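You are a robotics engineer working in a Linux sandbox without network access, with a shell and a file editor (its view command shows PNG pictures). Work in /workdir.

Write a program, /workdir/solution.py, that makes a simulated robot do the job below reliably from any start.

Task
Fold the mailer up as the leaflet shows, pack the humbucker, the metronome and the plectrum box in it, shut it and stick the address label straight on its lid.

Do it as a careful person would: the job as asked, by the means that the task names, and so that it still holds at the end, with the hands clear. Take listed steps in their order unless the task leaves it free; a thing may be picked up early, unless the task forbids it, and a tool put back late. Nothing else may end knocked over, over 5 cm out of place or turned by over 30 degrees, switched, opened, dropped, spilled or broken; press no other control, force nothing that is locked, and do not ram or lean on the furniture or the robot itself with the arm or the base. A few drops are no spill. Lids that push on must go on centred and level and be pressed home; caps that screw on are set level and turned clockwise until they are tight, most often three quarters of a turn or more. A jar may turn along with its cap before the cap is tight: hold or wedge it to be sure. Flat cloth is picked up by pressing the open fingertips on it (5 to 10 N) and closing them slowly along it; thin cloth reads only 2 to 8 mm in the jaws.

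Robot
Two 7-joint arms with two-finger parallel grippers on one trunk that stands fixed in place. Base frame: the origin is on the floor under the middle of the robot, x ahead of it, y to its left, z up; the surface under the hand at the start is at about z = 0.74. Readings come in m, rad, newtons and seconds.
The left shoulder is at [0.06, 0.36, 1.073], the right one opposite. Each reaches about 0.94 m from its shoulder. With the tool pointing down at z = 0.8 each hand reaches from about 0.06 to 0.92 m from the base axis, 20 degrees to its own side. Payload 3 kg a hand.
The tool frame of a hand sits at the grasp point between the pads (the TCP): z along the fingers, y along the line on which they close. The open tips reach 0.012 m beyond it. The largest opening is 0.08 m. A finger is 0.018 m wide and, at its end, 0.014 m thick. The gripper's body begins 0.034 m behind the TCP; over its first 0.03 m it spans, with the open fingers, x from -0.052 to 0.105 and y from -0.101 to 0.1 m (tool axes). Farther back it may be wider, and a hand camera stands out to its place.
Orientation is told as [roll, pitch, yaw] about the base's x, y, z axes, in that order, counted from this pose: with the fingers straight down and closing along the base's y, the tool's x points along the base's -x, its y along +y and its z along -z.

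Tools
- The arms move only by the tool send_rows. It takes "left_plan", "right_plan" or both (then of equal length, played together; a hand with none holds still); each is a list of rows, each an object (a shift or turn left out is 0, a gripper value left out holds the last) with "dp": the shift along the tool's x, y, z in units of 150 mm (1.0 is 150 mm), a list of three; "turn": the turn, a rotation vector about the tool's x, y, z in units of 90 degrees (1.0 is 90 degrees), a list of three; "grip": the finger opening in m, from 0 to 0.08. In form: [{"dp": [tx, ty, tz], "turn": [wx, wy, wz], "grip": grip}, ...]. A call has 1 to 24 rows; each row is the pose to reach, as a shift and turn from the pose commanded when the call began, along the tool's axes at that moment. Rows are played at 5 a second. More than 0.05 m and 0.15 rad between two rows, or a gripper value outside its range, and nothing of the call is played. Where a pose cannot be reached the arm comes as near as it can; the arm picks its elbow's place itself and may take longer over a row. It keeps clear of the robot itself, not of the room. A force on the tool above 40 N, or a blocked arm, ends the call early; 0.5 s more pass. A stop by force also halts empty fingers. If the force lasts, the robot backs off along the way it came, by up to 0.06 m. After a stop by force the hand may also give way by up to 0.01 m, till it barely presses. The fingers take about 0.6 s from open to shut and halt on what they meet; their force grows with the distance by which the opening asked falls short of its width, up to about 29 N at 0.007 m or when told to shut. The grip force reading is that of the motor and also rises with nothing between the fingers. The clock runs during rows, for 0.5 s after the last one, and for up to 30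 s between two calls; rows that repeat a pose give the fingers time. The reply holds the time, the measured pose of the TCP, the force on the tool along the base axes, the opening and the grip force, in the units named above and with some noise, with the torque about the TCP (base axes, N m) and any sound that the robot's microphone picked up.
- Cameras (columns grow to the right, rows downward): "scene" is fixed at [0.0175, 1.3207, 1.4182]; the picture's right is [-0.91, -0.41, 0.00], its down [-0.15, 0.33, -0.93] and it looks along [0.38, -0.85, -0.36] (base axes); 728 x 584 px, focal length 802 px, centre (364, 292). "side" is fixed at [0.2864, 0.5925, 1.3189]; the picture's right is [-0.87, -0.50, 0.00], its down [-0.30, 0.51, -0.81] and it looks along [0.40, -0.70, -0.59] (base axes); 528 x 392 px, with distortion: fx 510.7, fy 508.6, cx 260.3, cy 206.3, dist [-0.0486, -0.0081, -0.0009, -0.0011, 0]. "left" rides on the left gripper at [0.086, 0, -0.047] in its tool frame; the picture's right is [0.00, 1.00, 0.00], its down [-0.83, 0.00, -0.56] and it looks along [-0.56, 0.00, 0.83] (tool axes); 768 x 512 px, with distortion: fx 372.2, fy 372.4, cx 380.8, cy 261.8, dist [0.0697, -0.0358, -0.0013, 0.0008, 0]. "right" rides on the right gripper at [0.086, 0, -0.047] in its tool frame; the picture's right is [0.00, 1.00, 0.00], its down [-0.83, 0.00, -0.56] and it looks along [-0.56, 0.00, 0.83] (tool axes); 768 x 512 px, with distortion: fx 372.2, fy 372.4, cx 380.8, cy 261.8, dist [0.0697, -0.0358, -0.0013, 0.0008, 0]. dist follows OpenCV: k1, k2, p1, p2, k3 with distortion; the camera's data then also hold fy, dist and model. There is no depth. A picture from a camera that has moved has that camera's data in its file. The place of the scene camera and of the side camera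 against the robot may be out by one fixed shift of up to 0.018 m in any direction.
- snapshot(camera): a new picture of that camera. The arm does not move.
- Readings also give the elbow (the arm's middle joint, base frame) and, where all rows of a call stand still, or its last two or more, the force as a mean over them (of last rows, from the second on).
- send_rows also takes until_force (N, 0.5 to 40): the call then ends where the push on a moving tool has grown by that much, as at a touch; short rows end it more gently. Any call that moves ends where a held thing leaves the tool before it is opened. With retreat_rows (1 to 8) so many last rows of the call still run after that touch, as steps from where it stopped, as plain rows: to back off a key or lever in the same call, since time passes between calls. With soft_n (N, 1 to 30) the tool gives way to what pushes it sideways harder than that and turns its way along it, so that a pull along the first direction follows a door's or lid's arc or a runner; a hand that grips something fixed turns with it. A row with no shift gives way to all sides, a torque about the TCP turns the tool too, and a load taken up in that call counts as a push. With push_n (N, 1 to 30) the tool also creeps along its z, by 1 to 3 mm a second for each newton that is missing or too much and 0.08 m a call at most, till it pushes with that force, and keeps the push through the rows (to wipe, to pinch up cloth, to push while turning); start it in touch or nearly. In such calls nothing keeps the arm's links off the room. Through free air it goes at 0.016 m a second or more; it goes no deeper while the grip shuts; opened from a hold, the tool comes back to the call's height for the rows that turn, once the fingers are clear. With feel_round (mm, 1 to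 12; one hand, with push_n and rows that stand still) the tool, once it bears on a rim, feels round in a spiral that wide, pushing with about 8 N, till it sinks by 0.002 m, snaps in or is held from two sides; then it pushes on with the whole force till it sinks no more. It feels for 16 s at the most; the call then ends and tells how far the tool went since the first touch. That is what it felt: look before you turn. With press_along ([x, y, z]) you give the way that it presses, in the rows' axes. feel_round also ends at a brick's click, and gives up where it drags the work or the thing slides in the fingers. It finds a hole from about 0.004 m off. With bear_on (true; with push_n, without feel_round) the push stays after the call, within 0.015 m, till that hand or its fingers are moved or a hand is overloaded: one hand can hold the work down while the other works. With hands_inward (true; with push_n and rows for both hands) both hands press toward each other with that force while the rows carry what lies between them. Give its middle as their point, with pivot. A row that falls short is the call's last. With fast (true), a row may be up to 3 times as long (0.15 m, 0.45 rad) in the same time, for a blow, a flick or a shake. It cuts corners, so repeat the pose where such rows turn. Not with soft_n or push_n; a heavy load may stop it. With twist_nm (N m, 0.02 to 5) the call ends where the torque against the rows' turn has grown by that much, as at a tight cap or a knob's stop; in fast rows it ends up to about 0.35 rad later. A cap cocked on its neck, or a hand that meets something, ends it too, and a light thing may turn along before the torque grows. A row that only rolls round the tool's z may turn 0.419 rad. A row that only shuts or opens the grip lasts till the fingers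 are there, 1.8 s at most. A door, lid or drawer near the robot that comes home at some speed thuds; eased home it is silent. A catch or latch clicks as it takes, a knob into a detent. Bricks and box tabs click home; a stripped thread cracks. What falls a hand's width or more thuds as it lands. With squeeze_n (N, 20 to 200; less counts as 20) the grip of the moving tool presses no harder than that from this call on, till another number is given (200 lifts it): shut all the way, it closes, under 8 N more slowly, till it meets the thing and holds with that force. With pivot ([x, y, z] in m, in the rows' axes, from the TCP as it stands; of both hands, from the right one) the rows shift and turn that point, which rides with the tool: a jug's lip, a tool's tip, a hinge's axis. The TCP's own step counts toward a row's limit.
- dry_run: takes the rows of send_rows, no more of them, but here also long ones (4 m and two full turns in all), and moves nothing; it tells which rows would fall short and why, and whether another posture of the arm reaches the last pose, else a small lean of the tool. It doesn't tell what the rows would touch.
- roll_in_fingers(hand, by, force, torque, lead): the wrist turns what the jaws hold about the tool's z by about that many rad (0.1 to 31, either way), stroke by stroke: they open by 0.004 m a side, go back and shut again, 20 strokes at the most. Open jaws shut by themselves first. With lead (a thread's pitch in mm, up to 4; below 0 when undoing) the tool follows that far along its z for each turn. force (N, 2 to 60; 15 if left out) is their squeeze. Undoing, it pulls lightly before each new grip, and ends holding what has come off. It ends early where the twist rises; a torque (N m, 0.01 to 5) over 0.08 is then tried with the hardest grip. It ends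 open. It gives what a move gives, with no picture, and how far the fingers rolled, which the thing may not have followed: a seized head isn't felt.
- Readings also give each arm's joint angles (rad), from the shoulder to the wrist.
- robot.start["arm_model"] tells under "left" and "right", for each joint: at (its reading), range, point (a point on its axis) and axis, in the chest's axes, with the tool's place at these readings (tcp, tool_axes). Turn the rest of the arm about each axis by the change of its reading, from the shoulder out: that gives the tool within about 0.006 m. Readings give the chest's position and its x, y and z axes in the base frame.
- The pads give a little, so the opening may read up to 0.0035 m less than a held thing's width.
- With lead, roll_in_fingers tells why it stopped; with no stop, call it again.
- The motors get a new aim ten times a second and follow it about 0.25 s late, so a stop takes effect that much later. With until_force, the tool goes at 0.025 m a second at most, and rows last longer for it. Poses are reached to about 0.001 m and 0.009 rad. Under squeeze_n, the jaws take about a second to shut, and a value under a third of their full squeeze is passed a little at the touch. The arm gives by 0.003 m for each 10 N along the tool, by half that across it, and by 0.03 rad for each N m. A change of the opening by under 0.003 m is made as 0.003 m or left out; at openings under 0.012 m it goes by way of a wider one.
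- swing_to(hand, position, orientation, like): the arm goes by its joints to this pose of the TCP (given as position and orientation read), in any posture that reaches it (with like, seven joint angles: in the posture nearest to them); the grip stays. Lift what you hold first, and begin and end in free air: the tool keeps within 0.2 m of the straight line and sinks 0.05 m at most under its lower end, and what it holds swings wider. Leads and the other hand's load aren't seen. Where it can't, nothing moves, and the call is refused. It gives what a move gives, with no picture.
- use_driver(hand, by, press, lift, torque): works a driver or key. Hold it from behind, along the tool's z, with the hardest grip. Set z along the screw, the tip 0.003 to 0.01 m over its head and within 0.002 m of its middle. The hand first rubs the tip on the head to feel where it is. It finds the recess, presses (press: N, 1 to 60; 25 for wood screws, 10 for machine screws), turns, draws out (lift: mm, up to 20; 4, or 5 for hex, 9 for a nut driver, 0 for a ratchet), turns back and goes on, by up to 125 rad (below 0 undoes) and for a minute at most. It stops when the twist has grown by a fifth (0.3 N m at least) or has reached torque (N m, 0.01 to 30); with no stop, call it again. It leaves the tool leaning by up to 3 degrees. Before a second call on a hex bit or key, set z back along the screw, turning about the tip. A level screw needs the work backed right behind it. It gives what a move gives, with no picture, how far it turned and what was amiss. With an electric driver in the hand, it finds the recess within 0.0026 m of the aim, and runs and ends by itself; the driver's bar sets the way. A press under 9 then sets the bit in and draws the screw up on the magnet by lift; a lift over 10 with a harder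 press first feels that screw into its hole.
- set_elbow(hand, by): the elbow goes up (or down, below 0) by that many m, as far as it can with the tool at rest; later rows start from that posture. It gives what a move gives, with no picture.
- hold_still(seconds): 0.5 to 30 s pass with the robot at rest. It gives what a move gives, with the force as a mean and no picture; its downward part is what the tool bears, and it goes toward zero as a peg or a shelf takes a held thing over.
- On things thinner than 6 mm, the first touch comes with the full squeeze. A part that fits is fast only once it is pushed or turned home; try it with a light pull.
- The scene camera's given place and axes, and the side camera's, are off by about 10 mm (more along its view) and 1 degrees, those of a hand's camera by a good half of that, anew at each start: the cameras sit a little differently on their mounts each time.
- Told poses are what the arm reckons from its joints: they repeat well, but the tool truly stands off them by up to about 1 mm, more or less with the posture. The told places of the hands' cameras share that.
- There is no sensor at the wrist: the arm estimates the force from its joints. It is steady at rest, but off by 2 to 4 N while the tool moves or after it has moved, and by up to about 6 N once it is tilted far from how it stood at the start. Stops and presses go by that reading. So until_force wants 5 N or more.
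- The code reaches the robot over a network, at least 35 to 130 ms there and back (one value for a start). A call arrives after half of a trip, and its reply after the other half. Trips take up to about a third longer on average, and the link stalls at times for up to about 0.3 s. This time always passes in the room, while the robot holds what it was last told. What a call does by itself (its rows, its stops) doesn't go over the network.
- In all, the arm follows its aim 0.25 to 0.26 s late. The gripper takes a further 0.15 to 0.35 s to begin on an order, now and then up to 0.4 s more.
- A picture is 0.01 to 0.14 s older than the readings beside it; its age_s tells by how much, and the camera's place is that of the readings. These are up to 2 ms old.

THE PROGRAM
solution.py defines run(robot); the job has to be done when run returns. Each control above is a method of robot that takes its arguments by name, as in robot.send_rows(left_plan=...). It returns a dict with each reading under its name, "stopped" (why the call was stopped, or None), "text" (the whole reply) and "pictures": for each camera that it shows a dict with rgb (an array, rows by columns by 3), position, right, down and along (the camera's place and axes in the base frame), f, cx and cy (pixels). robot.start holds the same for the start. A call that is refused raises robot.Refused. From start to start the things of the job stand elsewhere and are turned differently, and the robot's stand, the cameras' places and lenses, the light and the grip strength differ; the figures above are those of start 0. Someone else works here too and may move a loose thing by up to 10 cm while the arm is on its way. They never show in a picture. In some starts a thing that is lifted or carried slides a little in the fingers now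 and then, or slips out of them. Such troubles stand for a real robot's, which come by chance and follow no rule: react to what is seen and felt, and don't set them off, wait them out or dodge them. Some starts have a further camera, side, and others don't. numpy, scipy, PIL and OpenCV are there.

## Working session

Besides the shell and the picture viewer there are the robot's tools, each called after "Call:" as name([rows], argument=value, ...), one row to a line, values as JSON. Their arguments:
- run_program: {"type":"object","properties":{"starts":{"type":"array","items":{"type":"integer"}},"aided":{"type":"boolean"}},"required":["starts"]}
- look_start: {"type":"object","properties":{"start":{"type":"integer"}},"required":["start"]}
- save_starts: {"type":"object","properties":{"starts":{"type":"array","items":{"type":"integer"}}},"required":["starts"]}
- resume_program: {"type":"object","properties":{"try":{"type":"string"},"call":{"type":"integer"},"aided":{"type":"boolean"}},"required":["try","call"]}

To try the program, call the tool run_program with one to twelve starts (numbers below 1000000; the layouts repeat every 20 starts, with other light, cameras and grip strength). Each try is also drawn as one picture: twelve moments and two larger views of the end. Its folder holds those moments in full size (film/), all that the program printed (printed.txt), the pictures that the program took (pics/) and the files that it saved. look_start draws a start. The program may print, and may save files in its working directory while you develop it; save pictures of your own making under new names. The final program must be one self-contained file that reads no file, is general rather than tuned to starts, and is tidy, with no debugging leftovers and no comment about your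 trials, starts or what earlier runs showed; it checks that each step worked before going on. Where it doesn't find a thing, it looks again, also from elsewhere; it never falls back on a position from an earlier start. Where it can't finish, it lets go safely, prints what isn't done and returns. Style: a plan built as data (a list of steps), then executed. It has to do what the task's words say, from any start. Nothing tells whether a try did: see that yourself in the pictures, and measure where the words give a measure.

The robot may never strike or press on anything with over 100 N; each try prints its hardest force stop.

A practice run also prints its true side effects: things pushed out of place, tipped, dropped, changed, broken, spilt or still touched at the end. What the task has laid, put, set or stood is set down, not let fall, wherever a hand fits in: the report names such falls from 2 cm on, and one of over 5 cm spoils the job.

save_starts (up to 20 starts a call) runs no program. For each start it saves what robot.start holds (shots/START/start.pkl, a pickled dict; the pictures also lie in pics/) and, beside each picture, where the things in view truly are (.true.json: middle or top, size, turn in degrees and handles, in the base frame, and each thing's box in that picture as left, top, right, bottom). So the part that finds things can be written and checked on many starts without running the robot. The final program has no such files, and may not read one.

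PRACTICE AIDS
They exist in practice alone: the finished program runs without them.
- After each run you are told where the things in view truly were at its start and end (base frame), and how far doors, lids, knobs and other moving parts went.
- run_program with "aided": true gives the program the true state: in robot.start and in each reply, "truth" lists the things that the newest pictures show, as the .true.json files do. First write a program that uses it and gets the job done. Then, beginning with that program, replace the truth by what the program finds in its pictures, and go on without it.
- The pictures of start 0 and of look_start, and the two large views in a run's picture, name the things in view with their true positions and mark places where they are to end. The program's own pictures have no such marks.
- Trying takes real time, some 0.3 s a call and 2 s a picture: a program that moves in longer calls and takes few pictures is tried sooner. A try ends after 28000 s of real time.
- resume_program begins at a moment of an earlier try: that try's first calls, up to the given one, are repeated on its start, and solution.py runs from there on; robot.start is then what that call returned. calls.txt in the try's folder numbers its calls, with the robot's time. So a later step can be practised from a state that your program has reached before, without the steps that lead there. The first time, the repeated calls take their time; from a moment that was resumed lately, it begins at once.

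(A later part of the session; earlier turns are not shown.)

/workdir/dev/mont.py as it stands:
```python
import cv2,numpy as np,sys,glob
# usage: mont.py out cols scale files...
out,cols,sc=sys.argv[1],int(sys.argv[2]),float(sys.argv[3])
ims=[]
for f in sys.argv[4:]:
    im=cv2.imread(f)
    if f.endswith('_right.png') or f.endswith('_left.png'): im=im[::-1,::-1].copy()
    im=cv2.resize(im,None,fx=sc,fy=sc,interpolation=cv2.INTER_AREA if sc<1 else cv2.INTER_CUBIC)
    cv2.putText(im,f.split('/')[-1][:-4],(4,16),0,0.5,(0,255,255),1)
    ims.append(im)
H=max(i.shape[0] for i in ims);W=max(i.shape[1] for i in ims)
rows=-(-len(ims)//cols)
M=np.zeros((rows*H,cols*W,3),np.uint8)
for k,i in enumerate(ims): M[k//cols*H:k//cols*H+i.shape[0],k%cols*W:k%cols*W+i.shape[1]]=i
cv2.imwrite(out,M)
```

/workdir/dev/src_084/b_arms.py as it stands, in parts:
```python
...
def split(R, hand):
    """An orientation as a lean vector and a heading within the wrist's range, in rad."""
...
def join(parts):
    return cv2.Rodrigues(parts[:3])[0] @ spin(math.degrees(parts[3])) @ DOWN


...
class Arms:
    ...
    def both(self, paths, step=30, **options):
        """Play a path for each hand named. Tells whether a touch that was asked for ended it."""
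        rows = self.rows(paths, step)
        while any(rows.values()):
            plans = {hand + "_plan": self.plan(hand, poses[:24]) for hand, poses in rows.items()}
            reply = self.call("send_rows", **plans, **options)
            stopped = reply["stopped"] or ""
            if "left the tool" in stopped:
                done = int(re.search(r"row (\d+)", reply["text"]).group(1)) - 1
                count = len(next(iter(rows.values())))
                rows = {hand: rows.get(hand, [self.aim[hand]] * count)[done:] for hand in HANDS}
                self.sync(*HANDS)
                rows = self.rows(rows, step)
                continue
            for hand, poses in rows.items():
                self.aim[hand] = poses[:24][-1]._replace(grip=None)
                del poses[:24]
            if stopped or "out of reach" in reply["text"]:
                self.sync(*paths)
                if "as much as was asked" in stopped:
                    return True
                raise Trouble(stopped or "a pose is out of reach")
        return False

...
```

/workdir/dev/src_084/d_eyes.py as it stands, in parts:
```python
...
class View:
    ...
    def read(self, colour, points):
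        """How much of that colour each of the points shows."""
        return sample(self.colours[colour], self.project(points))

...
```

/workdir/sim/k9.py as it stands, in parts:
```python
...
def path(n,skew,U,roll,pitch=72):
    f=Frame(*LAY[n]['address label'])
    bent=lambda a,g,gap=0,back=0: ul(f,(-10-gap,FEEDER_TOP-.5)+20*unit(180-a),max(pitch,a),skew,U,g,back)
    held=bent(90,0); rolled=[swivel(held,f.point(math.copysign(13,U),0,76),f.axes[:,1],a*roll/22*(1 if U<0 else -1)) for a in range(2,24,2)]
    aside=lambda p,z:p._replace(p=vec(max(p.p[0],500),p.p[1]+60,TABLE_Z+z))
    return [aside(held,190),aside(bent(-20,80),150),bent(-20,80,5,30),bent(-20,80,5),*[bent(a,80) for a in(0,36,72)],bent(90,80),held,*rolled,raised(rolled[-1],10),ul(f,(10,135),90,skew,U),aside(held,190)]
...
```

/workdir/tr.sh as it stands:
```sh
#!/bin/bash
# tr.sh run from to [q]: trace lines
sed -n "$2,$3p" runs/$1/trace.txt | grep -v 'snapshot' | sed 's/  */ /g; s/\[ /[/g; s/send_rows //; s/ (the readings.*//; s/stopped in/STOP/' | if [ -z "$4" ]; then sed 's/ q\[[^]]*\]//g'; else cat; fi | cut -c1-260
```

```bash
cd /workdir; ./tr.sh 084_start206 560 640 | sed 's/L p[^R]*R/R/' ; ls runs/084_start206/pics | tail -44 | grep png
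```

```text
561 swing_to stick_label/sight_label/swing t=975.3 R p[504.2 -301. 930.5] F[0.6 2.5 -0.9] w79.7 
562 hold_still stick_label/sight_label/swing/wait t=976.4 R p[504.3 -300.8 930.4] F[0.6 2.2 -0.8] w79.7 
563 stick_label/sight_label/swing t=977.1 R p[503.4 -301.1 929.3] F[0.2 2.1 -0.3] w79.7 
564 stick_label/sight_label t=978.0 R p[503.4 -301. 929.4] F[-0.2 2.2 -0.5] w79.7 
565 hold_still stick_label/sight_label/wait t=979.0 R p[503.4 -301. 929.4] F[-0.1 2. -0.6] w79.7 
567 stick_label/peel_label t=981.5 R p[472.6 -380.8 821. ] F[-1.3 1.8 0.2] w79.7 
568 stick_label/peel_label t=984.2 R p[487.8 -372.9 846.4] F[-0.3 2.1 -1.8] w79.7 
569 stick_label/peel_label t=987.8 R p[461. -386. 838.2] F[-3.1 1.9 3.3] w0.3 STOP row 15 (right hand): the force on the tool passed its limit at 40 N
570 back_off t=988.6 R p[460.9 -386. 838.1] F[-3.2 2.2 3.2] w0.3 
571 back_off t=990.4 R p[461. -386. 838.2] F[-3.5 1.9 4.3] w0.3 
572 back_off t=991.8 R p[461.3 -386.9 840.3] F[0.1 3. -1.2] w45.6 
573 back_off t=994.8 R p[445.5 -361.1 999.3] F[0.4 1.5 -1.6] w45.6 
574 swing_to back_off/swing t=997.7 R p[445.5 -361.1 999.1] F[0.5 2.3 -1.1] w45.6 
575 hold_still back_off/swing/wait t=998.8 R p[445.5 -361.1 999.1] F[0.5 2.2 -1.3] w45.6 
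576 back_off/swing t=999.6 R p[445.5 -361.2 999.1] F[0.5 2.3 -1.4] w45.6 
577 swing_to back_off/swing t=1002.5 R p[480.1 -239.2 1041.7] F[-0.1 0.3 -1.5] w45.6 
578 hold_still back_off/swing/wait t=1003.6 R p[480.1 -239.5 1041.7] F[0. 0.1 -1.2] w45.6 
579 back_off/swing t=1005.0 R p[480.5 -240.5 1041.7] F[0.1 0.1 -1.5] w79.7 
580 swing_to back_off/swing t=1005.9 R p[480.5 -240.5 1041.7] F[0.1 -0.1 -1.4] w79.7 
581 hold_still back_off/swing/wait t=1007.0 R p[480.5 -240.5 1041.7] F[0.2 0. -1.4] w79.7 
582 back_off/swing t=1007.8 R p[480.5 -240.5 1041.7] F[0.2 0. -1.4] w79.7 
583 swing_to look/views_from/travel/swing t=1010.7 R p[480.3 -240.4 1041.8] F[-0.2 -0.5 -1.4] w79.7 
584 hold_still look/views_from/travel/swing/wait t=1011.8 R p[480.2 -240.4 1041.9] F[-0.2 -0.3 -1.5] w79.7 
585 look/views_from/travel/swing t=1012.6 R p[480.2 -240.4 1041.9] F[-0.2 -0.3 -1.4] w79.7 
586 swing_to look/views_from/travel/swing t=1015.4 R p[512. -141.2 982.1] F[-0.2 0.9 -1.6] w79.7 
587 hold_still look/views_from/travel/swing/wait t=1016.5 R p[512. -141.3 982.2] F[0.1 0.8 -1.5] w79.7 
588 look/views_from/travel/swing t=1017.2 R p[512. -141.3 982.1] F[0.1 1. -1.6] w79.7 
589 hold_still look/views_from/wait t=1018.3 R p[512. -141.3 982.1] F[-0.2 0.8 -1.7] w79.7 
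592 swing_to find_label_on_lid/find_label_on_lid/views_from/travel/swing t=1022.2 R p[531.9 41.5 961.8] F[0.3 0. -0.6] w79.7 
593 hold_still _label_on_lid/find_label_on_lid/views_from/travel/swing/wait t=1023.3 R p[532.1 41.3 962. ] F[0.4 0.1 -0.7] w79.7 
594 find_label_on_lid/find_label_on_lid/views_from/travel/swing t=1024.1 R p[532.1 41.3 962. ] F[0.9 0.6 -1.4] w79.7 
595 hold_still find_label_on_lid/find_label_on_lid/views_from/wait t=1025.2 R p[532.1 41.3 962. ] F[0.7 0.5 -1.5] w79.7 
597 swing_to stick_label/sight_label/swing t=1028.5 R p[504.7 -304.5 929.5] F[0.1 2.4 -0.7] w79.7 
598 hold_still stick_label/sight_label/swing/wait t=1029.6 R p[504.8 -304.2 929.4] F[0.5 2. -0.9] w79.7 
599 stick_label/sight_label/swing t=1030.4 R p[504.5 -304.5 930.4] F[0.1 0.8 -1.4] w79.7 
600 stick_label/sight_label t=1031.2 R p[504.5 -304.4 930.3] F[0. 0.8 -1.3] w79.7 
601 hold_still stick_label/sight_label/wait t=1032.3 R p[504.5 -304.4 930.3] F[-0.2 0.8 -1.3] w79.7 
603 stick_label/peel_label t=1034.5 R p[476.6 -378.6 820.9] F[-0.2 1.9 0. ] w79.7 
604 stick_label/peel_label t=1037.3 R p[493. -372.5 847. ] F[-0.5 1.2 -1. ] w79.7 
605 stick_label/peel_label t=1041.5 R p[463.9 -383.2 837.4] F[-0.8 1.4 3.3] w0.3 
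606 stick_label/peel_label t=1044.9 R p[466.1 -390.7 848.6] F[0.2 0.6 -2.1] w0.3 
607 stick_label/peel_label t=1047.5 R p[487.4 -374.8 886.5] F[-1.1 1.5 -1.8] w0.3 
608 stick_label/peel_label t=1048.7 R p[499.5 -320.4 930.4] F[0.4 1.3 -2.1] w0.3 
610 stick_label/lay_label/travel t=1051.4 R p[499.7 -320.4 930.6] F[0. 0.5 -0.4] w0.0 
611 stick_label/lay_label t=1054.8 R p[512.2 72.2 936.2] F[-0.7 1. -1. ] w0.0 
612 stick_label/lay_label t=1060.2 R p[496.7 73.5 827.8] F[-0.5 2.2 -1.3] w0.3 
613 stick_label/lay_label t=1062.0 R p[505.2 72.5 817.8] F[0.6 0.5 0.2] w0.0 
614 hold_still stick_label/lay_label/label_in_hand/label_in_hand/wait t=1063.1 R p[505.4 72.4 817.7] F[0.5 0.2 -0.1] w0.3 
616 stick_label/lay_label t=1067.6 R p[498.3 72.6 865.2] F[-0.5 4.1 -1.7] w0.0 
617 stick_label/lay_label t=1071.8 R p[507.7 77.3 817.6] F[-1.2 0.2 -0.6] w0.0 
618 hold_still stick_label/lay_label/label_in_hand/label_in_hand/wait t=1072.9 R p[507.9 77.9 817.5] F[-0.9 0.8 -1.4] w0.0 
620 stick_label/lay_label/tack t=1074.3 R p[508. 78. 817.4] F[-1.3 1.3 -0.3] w0.3 STOP row 3 (right hand): the force on the tool changed by as much as was asked; the commanded pose now lies on the row's line, as far
621 stick_label/lay_label t=1077.3 R p[516.2 76.3 816.1] F[-0.5 -0.3 1.9] w20.1 
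622 stick_label/lay_label/tack t=1078.7 R p[516.4 76.5 816.1] F[0.1 -1.2 0.9] w20.1 STOP row 4 (right hand): the force on the tool changed by as much as was asked; the commanded pose now lies on the row's line, as 
623 stick_label/lay_label t=1081.5 R p[499.3 77.9 821.1] F[3.8 0.4 2.3] w59.8 
624 stick_label/lay_label t=1083.1 R p[497.6 78.1 838.9] F[0.8 0.3 -0.2] w59.5 
625 stick_label/lay_label t=1084.5 R p[497.8 77.6 949.1] F[0.7 0.1 -0.9] w59.5 
626 swing_to stick_label/lay_label/travel/swing t=1087.1 R p[511.3 -141.5 981.8] F[-0.4 1. -1.2] w59.5 
627 hold_still stick_label/lay_label/travel/swing/wait t=1088.2 R p[511.2 -141.5 981.6] F[-0.5 0.9 -1. ] w59.5 
628 stick_label/lay_label/travel/swing t=1089.5 R p[511.5 -142. 982. ] F[1. 1.7 -0.6] w79.7 
629 look/views_from/travel t=1091.1 R p[511.4 -141.8 982. ] F[0.4 0.5 -0.8] w79.7 
630 look/views_from/travel t=1091.9 R p[511.6 -141.7 982. ] F[0.5 -0.2 -1.8] w79.7 
631 hold_still look/views_from/wait t=1093.0 R p[511.6 -141.8 982. ] F[0.5 -0.2 -1.7] w79.7 
634 swing_to find_label_on_lid/find_label_on_lid/views_from/travel/swing t=1096.9 R p[535.4 40.9 961.8] F[0.7 0.8 -2.2] w79.7 
635 hold_still _label_on_lid/find_label_on_lid/views_from/travel/swing/wait t=1098.0 R p[535.3 40.9 961.7] F[0.5 0.7 -2.4] w79.7 
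636 find_label_on_lid/find_label_on_lid/views_from/travel/swing t=1098.8 R p[535. 41.9 962. ] F[-0.1 0.8 -2.5] w79.7 
637 hold_still find_label_on_lid/find_label_on_lid/views_from/wait t=1099.9 R p[534.9 42. 961.9] F[-0.1 0.9 -2.4] w79.7 
639 _label/find_label_on_lid/find_label_on_lid/views_from/travel t=1100.9 R p[534.9 42. 961.9] F[-0.2 1. -2.4] w79.7 
640 hold_still ss_label/find_label_on_lid/find_label_on_lid/views_from/wait t=1102.0 R p[534.9 42. 961.9] F[-0.3 0.9 -2.4] w79.7 
547_right.png
572_left.png
573_right.png
613_left.png
614_right.png
620_right.png
645_left.png
646_right.png
651_right.png
657_right.png
664_left.png
670_right.png
675_right.png
688_left.png
689_right.png
694_right.png
697_right.png
729_right.png
735_right.png
766_right.png
773_right.png
804_right.png
```

```bash
cd /workdir; P=runs/084_start206/pics; python dev/mont.py v/m.png 2 1 $P/670_right.png $P/675_right.png $P/689_right.png $P/694_right.png; ls runs/084_start210/pics | tail -24 | grep png; grep -n "lay_label" runs/084_start210/trace.txt | head -1;  grep -n "lay_label" runs/084_start201/trace.txt | head -1
```

```text
640_right.png
681_left.png
682_right.png
688_right.png
695_left.png
702_right.png
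706_right.png
719_left.png
720_right.png
725_right.png
728_right.png
760_right.png
638:638 snapshot stick_label/lay_label/glance/view t=1075.0 L p[513.6 258.4 981.8] F[-1.  -0.7 -1.1] w80.0 q[0.49, -0.13, -0.27, 2.46, -0.04, 0.8, -1.31] R p[ 618.  -272.1  929.3] F[ 1.2 -1.2 -1.6] w0.3 q[0.01, 0.26, 0.27, 2.15, -0.81, 0.88, -1.06] 
557:557 snapshot stick_label/lay_label/glance/view t=960.0 L p[520.7 260.8 981.9] F[-0.1  0.1 -0.3] w80.0 q[0.58, -0.11, -0.36, 2.44, -0.05, 0.8, -1.32] R p[ 657.2 -241.   930.1] F[-1.1  1.2 -0.2] w0.3 q[-0.02, 0.56, 0.4, 1.68, -0.62, 1.36, -0.61] 
```

View /workdir/v/m.png

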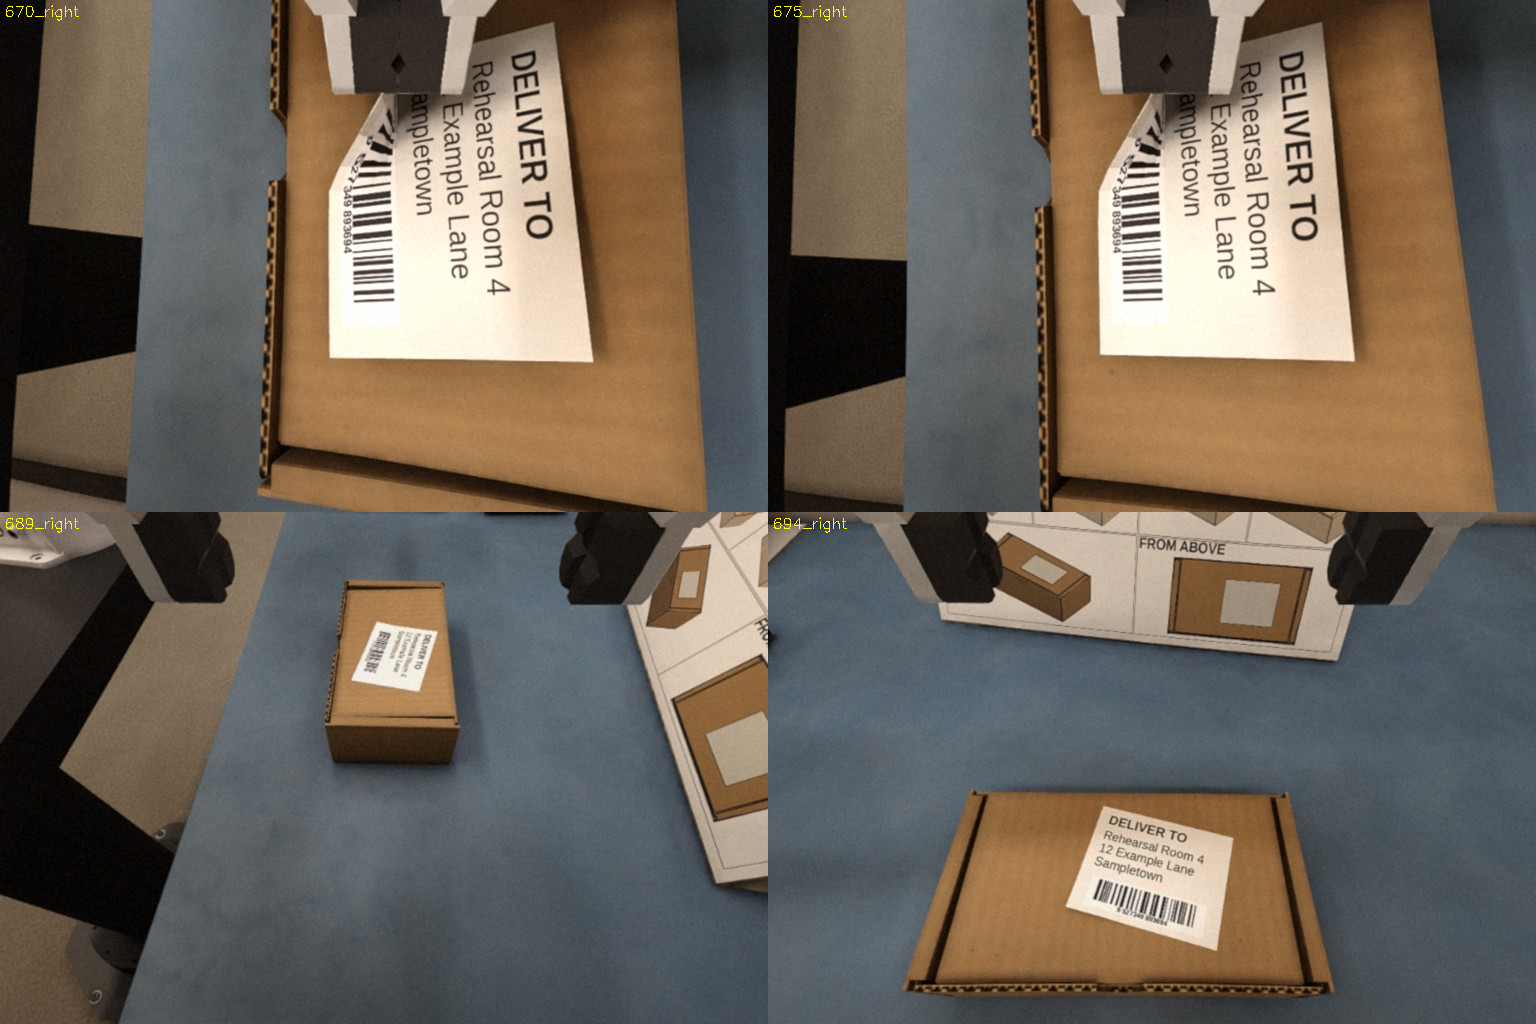

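```bash
cd /workdir; for s in 201 203 208 216 210 206; do echo "### $s"; grep "lay_label" runs/084_start$s/trace.txt | grep -v "travel\|snapshot" | sed 's/  */ /g; s/\[ /[/g; s/send_rows //; s/ (the readings.*//; s/stopped in/STOP/; s/ q\[[^]]*\]//g; s/L p[^R]*R/R/; s/stick_label.lay_label//' | cut -c1-110 | tail -9; grep "label in hand\|label on lid\|^   mailer" runs/084_start$s/printed.txt | tail -9 | cut -c1-150; done
```

```text
### 201
560  t=971.3 R p[504.5 76.5 824.7] F[-0.6 1.4 0.9] w0.3 
561  t=973.1 R p[514.1 75.4 814.8] F[-2. 0.3 0.1] w0.3 
562 hold_still /label_in_hand/label_in_hand/wait t=974.2 R p[514.4 75.5 815. ] F[-1.9 0. 0.2] w0.3 
564 /tack t=976.0 R p[514.2 75.9 812.7] F[-1.5 0. 1.2] w0.3 STOP row 5 (right hand): the force on the tool cha
565  t=979.0 R p[524.1 75. 816.8] F[-0.6 2.9 3.8] w20.4 
566 /tack t=980.5 R p[524.5 75.6 815.7] F[-1.7 1.3 2.4] w20.1 STOP row 4 (right hand): the force on the tool c
567  t=983.3 R p[506.4 76.6 820.7] F[2.7 2.1 3.9] w60.0 
568  t=985.0 R p[504.7 76.5 838.9] F[-1.5 0.9 -0.3] w59.6 
569  t=987.1 R p[504.6 76.2 948.4] F[-1.4 1.7 0. ] w59.6 
   mailer [520.8  60.3 -90.4] l5/nan tf26/nan rlw95/nan llw95/nan bw89/nan fw93/nan lfe90/nan lbe90/nan low90/nan lwt90/nan liw90/nan rfe90/nan rbe90/
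   mailer [520.5  60.7 -90.8] l5/nan tf50/nan rlw95/nan llw95/nan bw90/nan fw93/nan lfe90/nan lbe90/nan low90/nan lwt90/nan liw90/nan rfe90/nan rbe90/
   mailer [520.4  62.1 -90.7] l90/nan tf84/nan rlw90/nan llw90/nan bw91/nan fw93/nan lfe90/nan lbe90/nan low90/nan lwt90/nan liw90/nan rfe90/nan rbe90
   label in hand [519.6  44.9 -89.2] meant [518.2  45.1 -90.7]
   label on lid [522.2  47.7 -90.6] {}
   mailer [523.7  63.7 -92.3] l90/nan tf84/nan rlw90/nan llw90/nan bw91/nan fw94/nan lfe90/nan lbe90/nan low90/nan lwt90/nan liw90/nan rfe90/nan rbe90
   label on lid [522.2  47.7 -90.6] {}
   label on lid [522.2  47.9 -90.5] {}
   mailer [523.7  63.7 -92.3] l90/nan tf84/nan rlw90/nan llw90/nan bw91/nan fw94/nan lfe90/nan lbe90/nan low90/nan lwt90/nan liw90/nan rfe90/nan rbe90
### 203
574  t=951.8 R p[491.4 76.3 825.3] F[-1.2 -1.5 -1.3] w0.3 
575  t=953.5 R p[500.5 76.1 816.3] F[0.7 -4. -0.5] w0.3 
576 hold_still /label_in_hand/label_in_hand/wait t=954.5 R p[500.5 76.2 816.2] F[1.3 -2.6 1.1] w0.3 
578 /tack t=956.0 R p[500.2 76.4 815.4] F[0.3 -1.4 -1.9] w0.3 STOP row 4 (right hand): the force on the tool c
579  t=959.0 R p[511.9 75.6 816.4] F[-0.5 -2.2 4.5] w20.2 
580 /tack t=960.5 R p[512.3 76.3 815.7] F[0. -1.6 3.6] w20.2 STOP row 5 (right hand): the force on the tool ch
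581  t=963.2 R p[494. 76.5 820.8] F[4.7 -0.8 4.6] w60.1 
582  t=964.8 R p[492.8 75.7 838.8] F[0.1 0.2 -3.7] w59.8 
583  t=966.1 R p[493.6 75. 948.8] F[0.1 0.2 0.7] w59.8 
   mailer [510.1  59.2 -90.2] l5/nan tf26/nan rlw94/nan llw96/nan bw90/nan fw93/nan lfe90/nan lbe90/nan low90/nan lwt90/nan liw90/nan rfe90/nan rbe90/
   mailer [510.3  59.4 -90.1] l5/nan tf50/nan rlw94/nan llw96/nan bw90/nan fw93/nan lfe90/nan lbe90/nan low90/nan lwt90/nan liw90/nan rfe90/nan rbe90/
   mailer [507.7  62.  -90.7] l89/nan tf90/nan rlw90/nan llw90/nan bw91/nan fw93/nan lfe90/nan lbe90/nan low90/nan lwt90/nan liw90/nan rfe90/nan rbe90
   label in hand [503.4  44.9 -90.6] meant [505.5  45.  -90.7]
   label on lid [504.2  44.2 -92.3] {}
   mailer [508.4  60.8 -93.1] l89/nan tf90/nan rlw90/nan llw90/nan bw91/nan fw92/nan lfe90/nan lbe90/nan low90/nan lwt90/nan liw90/nan rfe90/nan rbe90
   label on lid [504.3  44.2 -92.3] {}
   label on lid [504.5  44.3 -92.3] {}
   mailer [508.4  60.8 -93.1] l89/nan tf90/nan rlw90/nan llw90/nan bw91/nan fw92/nan lfe90/nan lbe90/nan low90/nan lwt90/nan liw90/nan rfe90/nan rbe90
### 208
685  t=1136.3 R p[495.3 74.2 825.9] F[0.9 -0.9 3.8] w0.0 
686  t=1138.1 R p[505.4 74.1 817.7] F[0.6 -3.3 9. ] w0.0 
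687 hold_still /label_in_hand/label_in_hand/wait t=1139.2 R p[505.2 74.2 817.7] F[1.9 -2.9 8. ] w0.0 
689 /tack t=1140.5 R p[505.2 74.4 817.6] F[0.4 -2.4 4.9] w0.0 STOP row 3 (right hand): the force on the tool c
690  t=1143.5 R p[514.1 73.7 816. ] F[0.1 -2.8 6.4] w20.2 
691 /tack t=1145.0 R p[514.3 73.9 815.9] F[-1.4 -2.9 6.7] w19.8 STOP row 4 (right hand): the force on the tool
692  t=1147.8 R p[495.9 73.3 820.9] F[3.1 -0.9 7.4] w59.8 
693  t=1149.3 R p[495.4 73.4 838.4] F[0.3 -1.4 2.3] w59.4 
694  t=1150.7 R p[494.4 74.2 948.9] F[0. -1.3 1.9] w59.4 
   mailer [511.4  59.4 -90.1] l91/nan tf90/nan rlw90/nan llw90/nan bw92/nan fw94/nan lfe90/nan lbe90/nan low90/nan lwt90/nan liw90/nan rfe90/nan rbe90
   label on lid None {}
   label on lid None {}
   label in hand [507.7  42.6 -90. ] meant [509.3  43.  -90.1]
   label on lid [508.4  41.9 -89.5] {}
   mailer [510.   58.1 -89.5] l89/nan tf90/nan rlw90/nan llw90/nan bw91/nan fw93/nan lfe90/nan lbe90/nan low90/nan lwt90/nan liw90/nan rfe90/nan rbe90
   label on lid [508.3  41.9 -89.5] {}
   label on lid [509.   42.4 -89.4] {}
   mailer [510.   58.1 -89.5] l89/nan tf90/nan rlw90/nan llw90/nan bw91/nan fw93/nan lfe90/nan lbe90/nan low90/nan lwt90/nan liw90/nan rfe90/nan rbe90
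### 216
661  t=1139.4 R p[494.6 76.6 825.4] F[-0.4 0.8 0.1] w0.1 
662  t=1141.2 R p[503.7 76.5 815.8] F[0.2 -0.2 3. ] w0.3 
663 hold_still /label_in_hand/label_in_hand/wait t=1142.3 R p[503.6 76.5 815.8] F[0.3 0.3 3.4] w0.3 
665 /tack t=1143.9 R p[503. 77.1 814.4] F[0.2 1.3 0.3] w0.3 STOP row 5 (right hand): the force on the tool cha
666  t=1146.9 R p[514.6 75.1 816.3] F[1.5 1.7 2. ] w20.4 
667 /tack t=1148.3 R p[514.7 75.3 814.8] F[-0.4 1.4 2.6] w19.9 STOP row 4 (right hand): the force on the tool 
668  t=1151.1 R p[497. 76.7 820. ] F[3.1 0.8 3. ] w59.8 
669  t=1152.7 R p[495.8 75.7 838.1] F[1.3 2.2 -0.5] w59.6 
670  t=1154.1 R p[495.8 75.6 947.7] F[0.8 1.2 -0.8] w59.6 
   mailer [511.2  60.7 -90.5] l5/nan tf28/nan rlw95/nan llw95/nan bw90/nan fw93/nan lfe90/nan lbe90/nan low90/nan lwt90/nan liw90/nan rfe90/nan rbe90/
   mailer [511.4  61.4 -90.4] l5/nan tf49/nan rlw95/nan llw95/nan bw90/nan fw93/nan lfe90/nan lbe90/nan low90/nan lwt90/nan liw90/nan rfe90/nan rbe90/
   mailer [510.6  62.3 -90.4] l89/nan tf90/nan rlw90/nan llw90/nan bw92/nan fw93/nan lfe90/nan lbe90/nan low90/nan lwt90/nan liw90/nan rfe90/nan rbe90
   label in hand [506.8  45.8 -89.8] meant [508.4  45.4 -90.4]
   label on lid [511.1  45.2 -90.5] {}
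   mailer [515.1  61.  -92.5] l88/nan tf90/nan rlw90/nan llw90/nan bw92/nan fw92/nan lfe90/nan lbe90/nan low90/nan lwt90/nan liw90/nan rfe90/nan rbe90
   label on lid [511.   45.2 -90.5] {}
   label on lid [511.3  45.2 -90.3] {}
   mailer [515.1  61.  -92.5] l88/nan tf90/nan rlw90/nan llw90/nan bw92/nan fw92/nan lfe90/nan lbe90/nan low90/nan lwt90/nan liw90/nan rfe90/nan rbe90
### 210
645  t=1093.7 R p[500. 74.7 863.1] F[1.8 1. -3. ] w0.3 
646  t=1097.9 R p[510.1 78.5 818.1] F[-0.8 -1.4 5. ] w0.3 
647 hold_still /label_in_hand/label_in_hand/wait t=1099.0 R p[510.3 78.7 818. ] F[-0.8 -0.7 4.8] w0.3 
649 /tack t=1100.5 R p[510.3 78.7 818. ] F[1.5 0.3 -1.1] w0.3 STOP row 4 (right hand): the force on the tool c
650  t=1103.5 R p[520.7 77.5 816. ] F[1.7 -0.7 1.8] w20.0 
651 /tack t=1105.0 R p[521. 77.7 815.9] F[2.3 0.9 1.6] w20.0 STOP row 4 (right hand): the force on the tool ch
652  t=1107.8 R p[503. 80.1 821.3] F[6. 0.4 3.6] w60.5 
653  t=1109.4 R p[500.8 79.5 839.1] F[2. 0.5 -2.1] w60.2 
654  t=1110.8 R p[501.5 79.4 948.9] F[2.7 2.3 -3.4] w60.2 
   mailer [513.5  58.5 -90.4] l5/nan tf55/nan rlw94/nan llw94/nan bw90/nan fw93/nan lfe90/nan lbe90/nan low90/nan lwt90/nan liw90/nan rfe90/nan rbe90/
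   mailer [515.4  60.9 -90. ] l87/nan tf84/nan rlw90/nan llw90/nan bw91/nan fw93/nan lfe90/nan lbe90/nan low90/nan lwt90/nan liw90/nan rfe90/nan rbe90
   label in hand [514.2  40.5 -85.7] meant [513.4  43.9 -90. ]
   label in hand [513.2  43.6 -90.3] meant [512.8  47.4 -94.3]
   label on lid [508.3  47.8 -95.1] {}
   mailer [518.4  62.6 -90.9] l87/nan tf84/nan rlw90/nan llw90/nan bw91/nan fw92/nan lfe90/nan lbe90/nan low90/nan lwt90/nan liw90/nan rfe90/nan rbe90
   label on lid [508.3  47.8 -95.1] {}
   label on lid [508.9  48.2 -95.1] {}
   mailer [518.4  62.6 -90.9] l87/nan tf84/nan rlw90/nan llw90/nan bw91/nan fw92/nan lfe90/nan lbe90/nan low90/nan lwt90/nan liw90/nan rfe90/nan rbe90
### 206
616  t=1067.6 R p[498.3 72.6 865.2] F[-0.5 4.1 -1.7] w0.0 
617  t=1071.8 R p[507.7 77.3 817.6] F[-1.2 0.2 -0.6] w0.0 
618 hold_still /label_in_hand/label_in_hand/wait t=1072.9 R p[507.9 77.9 817.5] F[-0.9 0.8 -1.4] w0.0 
620 /tack t=1074.3 R p[508. 78. 817.4] F[-1.3 1.3 -0.3] w0.3 STOP row 3 (right hand): the force on the tool ch
621  t=1077.3 R p[516.2 76.3 816.1] F[-0.5 -0.3 1.9] w20.1 
622 /tack t=1078.7 R p[516.4 76.5 816.1] F[0.1 -1.2 0.9] w20.1 STOP row 4 (right hand): the force on the tool 
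623  t=1081.5 R p[499.3 77.9 821.1] F[3.8 0.4 2.3] w59.8 
624  t=1083.1 R p[497.6 78.1 838.9] F[0.8 0.3 -0.2] w59.5 
625  t=1084.5 R p[497.8 77.6 949.1] F[0.7 0.1 -0.9] w59.5 
   label on lid [ 516.5   44.3 -105.6] {}
   mailer [515.5  58.5 -91. ] l85/nan tf90/nan rlw90/nan llw90/nan bw91/nan fw91/nan lfe90/nan lbe90/nan low90/nan lwt90/nan liw90/nan rfe90/nan rbe90
   label on lid [ 516.5   44.3 -105.6] {}
   label on lid [ 516.8   44.6 -105.5] {}
   label on lid [ 516.9   44.5 -105.5] {}
   label on lid [ 517.1   44.8 -105.4] {}
   label on lid [ 517.3   44.8 -105.4] {}
   label on lid [ 517.7   45.1 -105.4] {}
   mailer [515.5  58.5 -91. ] l85/nan tf90/nan rlw90/nan llw90/nan bw91/nan fw91/nan lfe90/nan lbe90/nan low90/nan lwt90/nan liw90/nan rfe90/nan rbe90
```

```bash
cd /workdir; cat > dev/lp.py <<'E'
import sys,glob,os
out=[]
for s in sys.argv[1:]:
    run='runs/'+s
    tr=open(run+'/trace.txt').read().split('\n')
    snaps=[l for l in tr if ' snapshot ' in l]
    files=sorted(f for f in glob.glob(run+'/pics/*.png') if not os.path.basename(f).startswith('000'))
    m=[f for l,f in zip(snaps,files) if 'label_in_hand' in l]
    n=[f for l,f in zip(snaps,files) if 'find_label_on_lid' in l]
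    out+=[m[-1],n[-1]]
print(' '.join(out))
E
python dev/mont.py v/m.png 4 0.55 $(python dev/lp.py 084_start201 084_start203 084_start208 084_start216 084_start210 084_start206)
```

```text
(no output)
```

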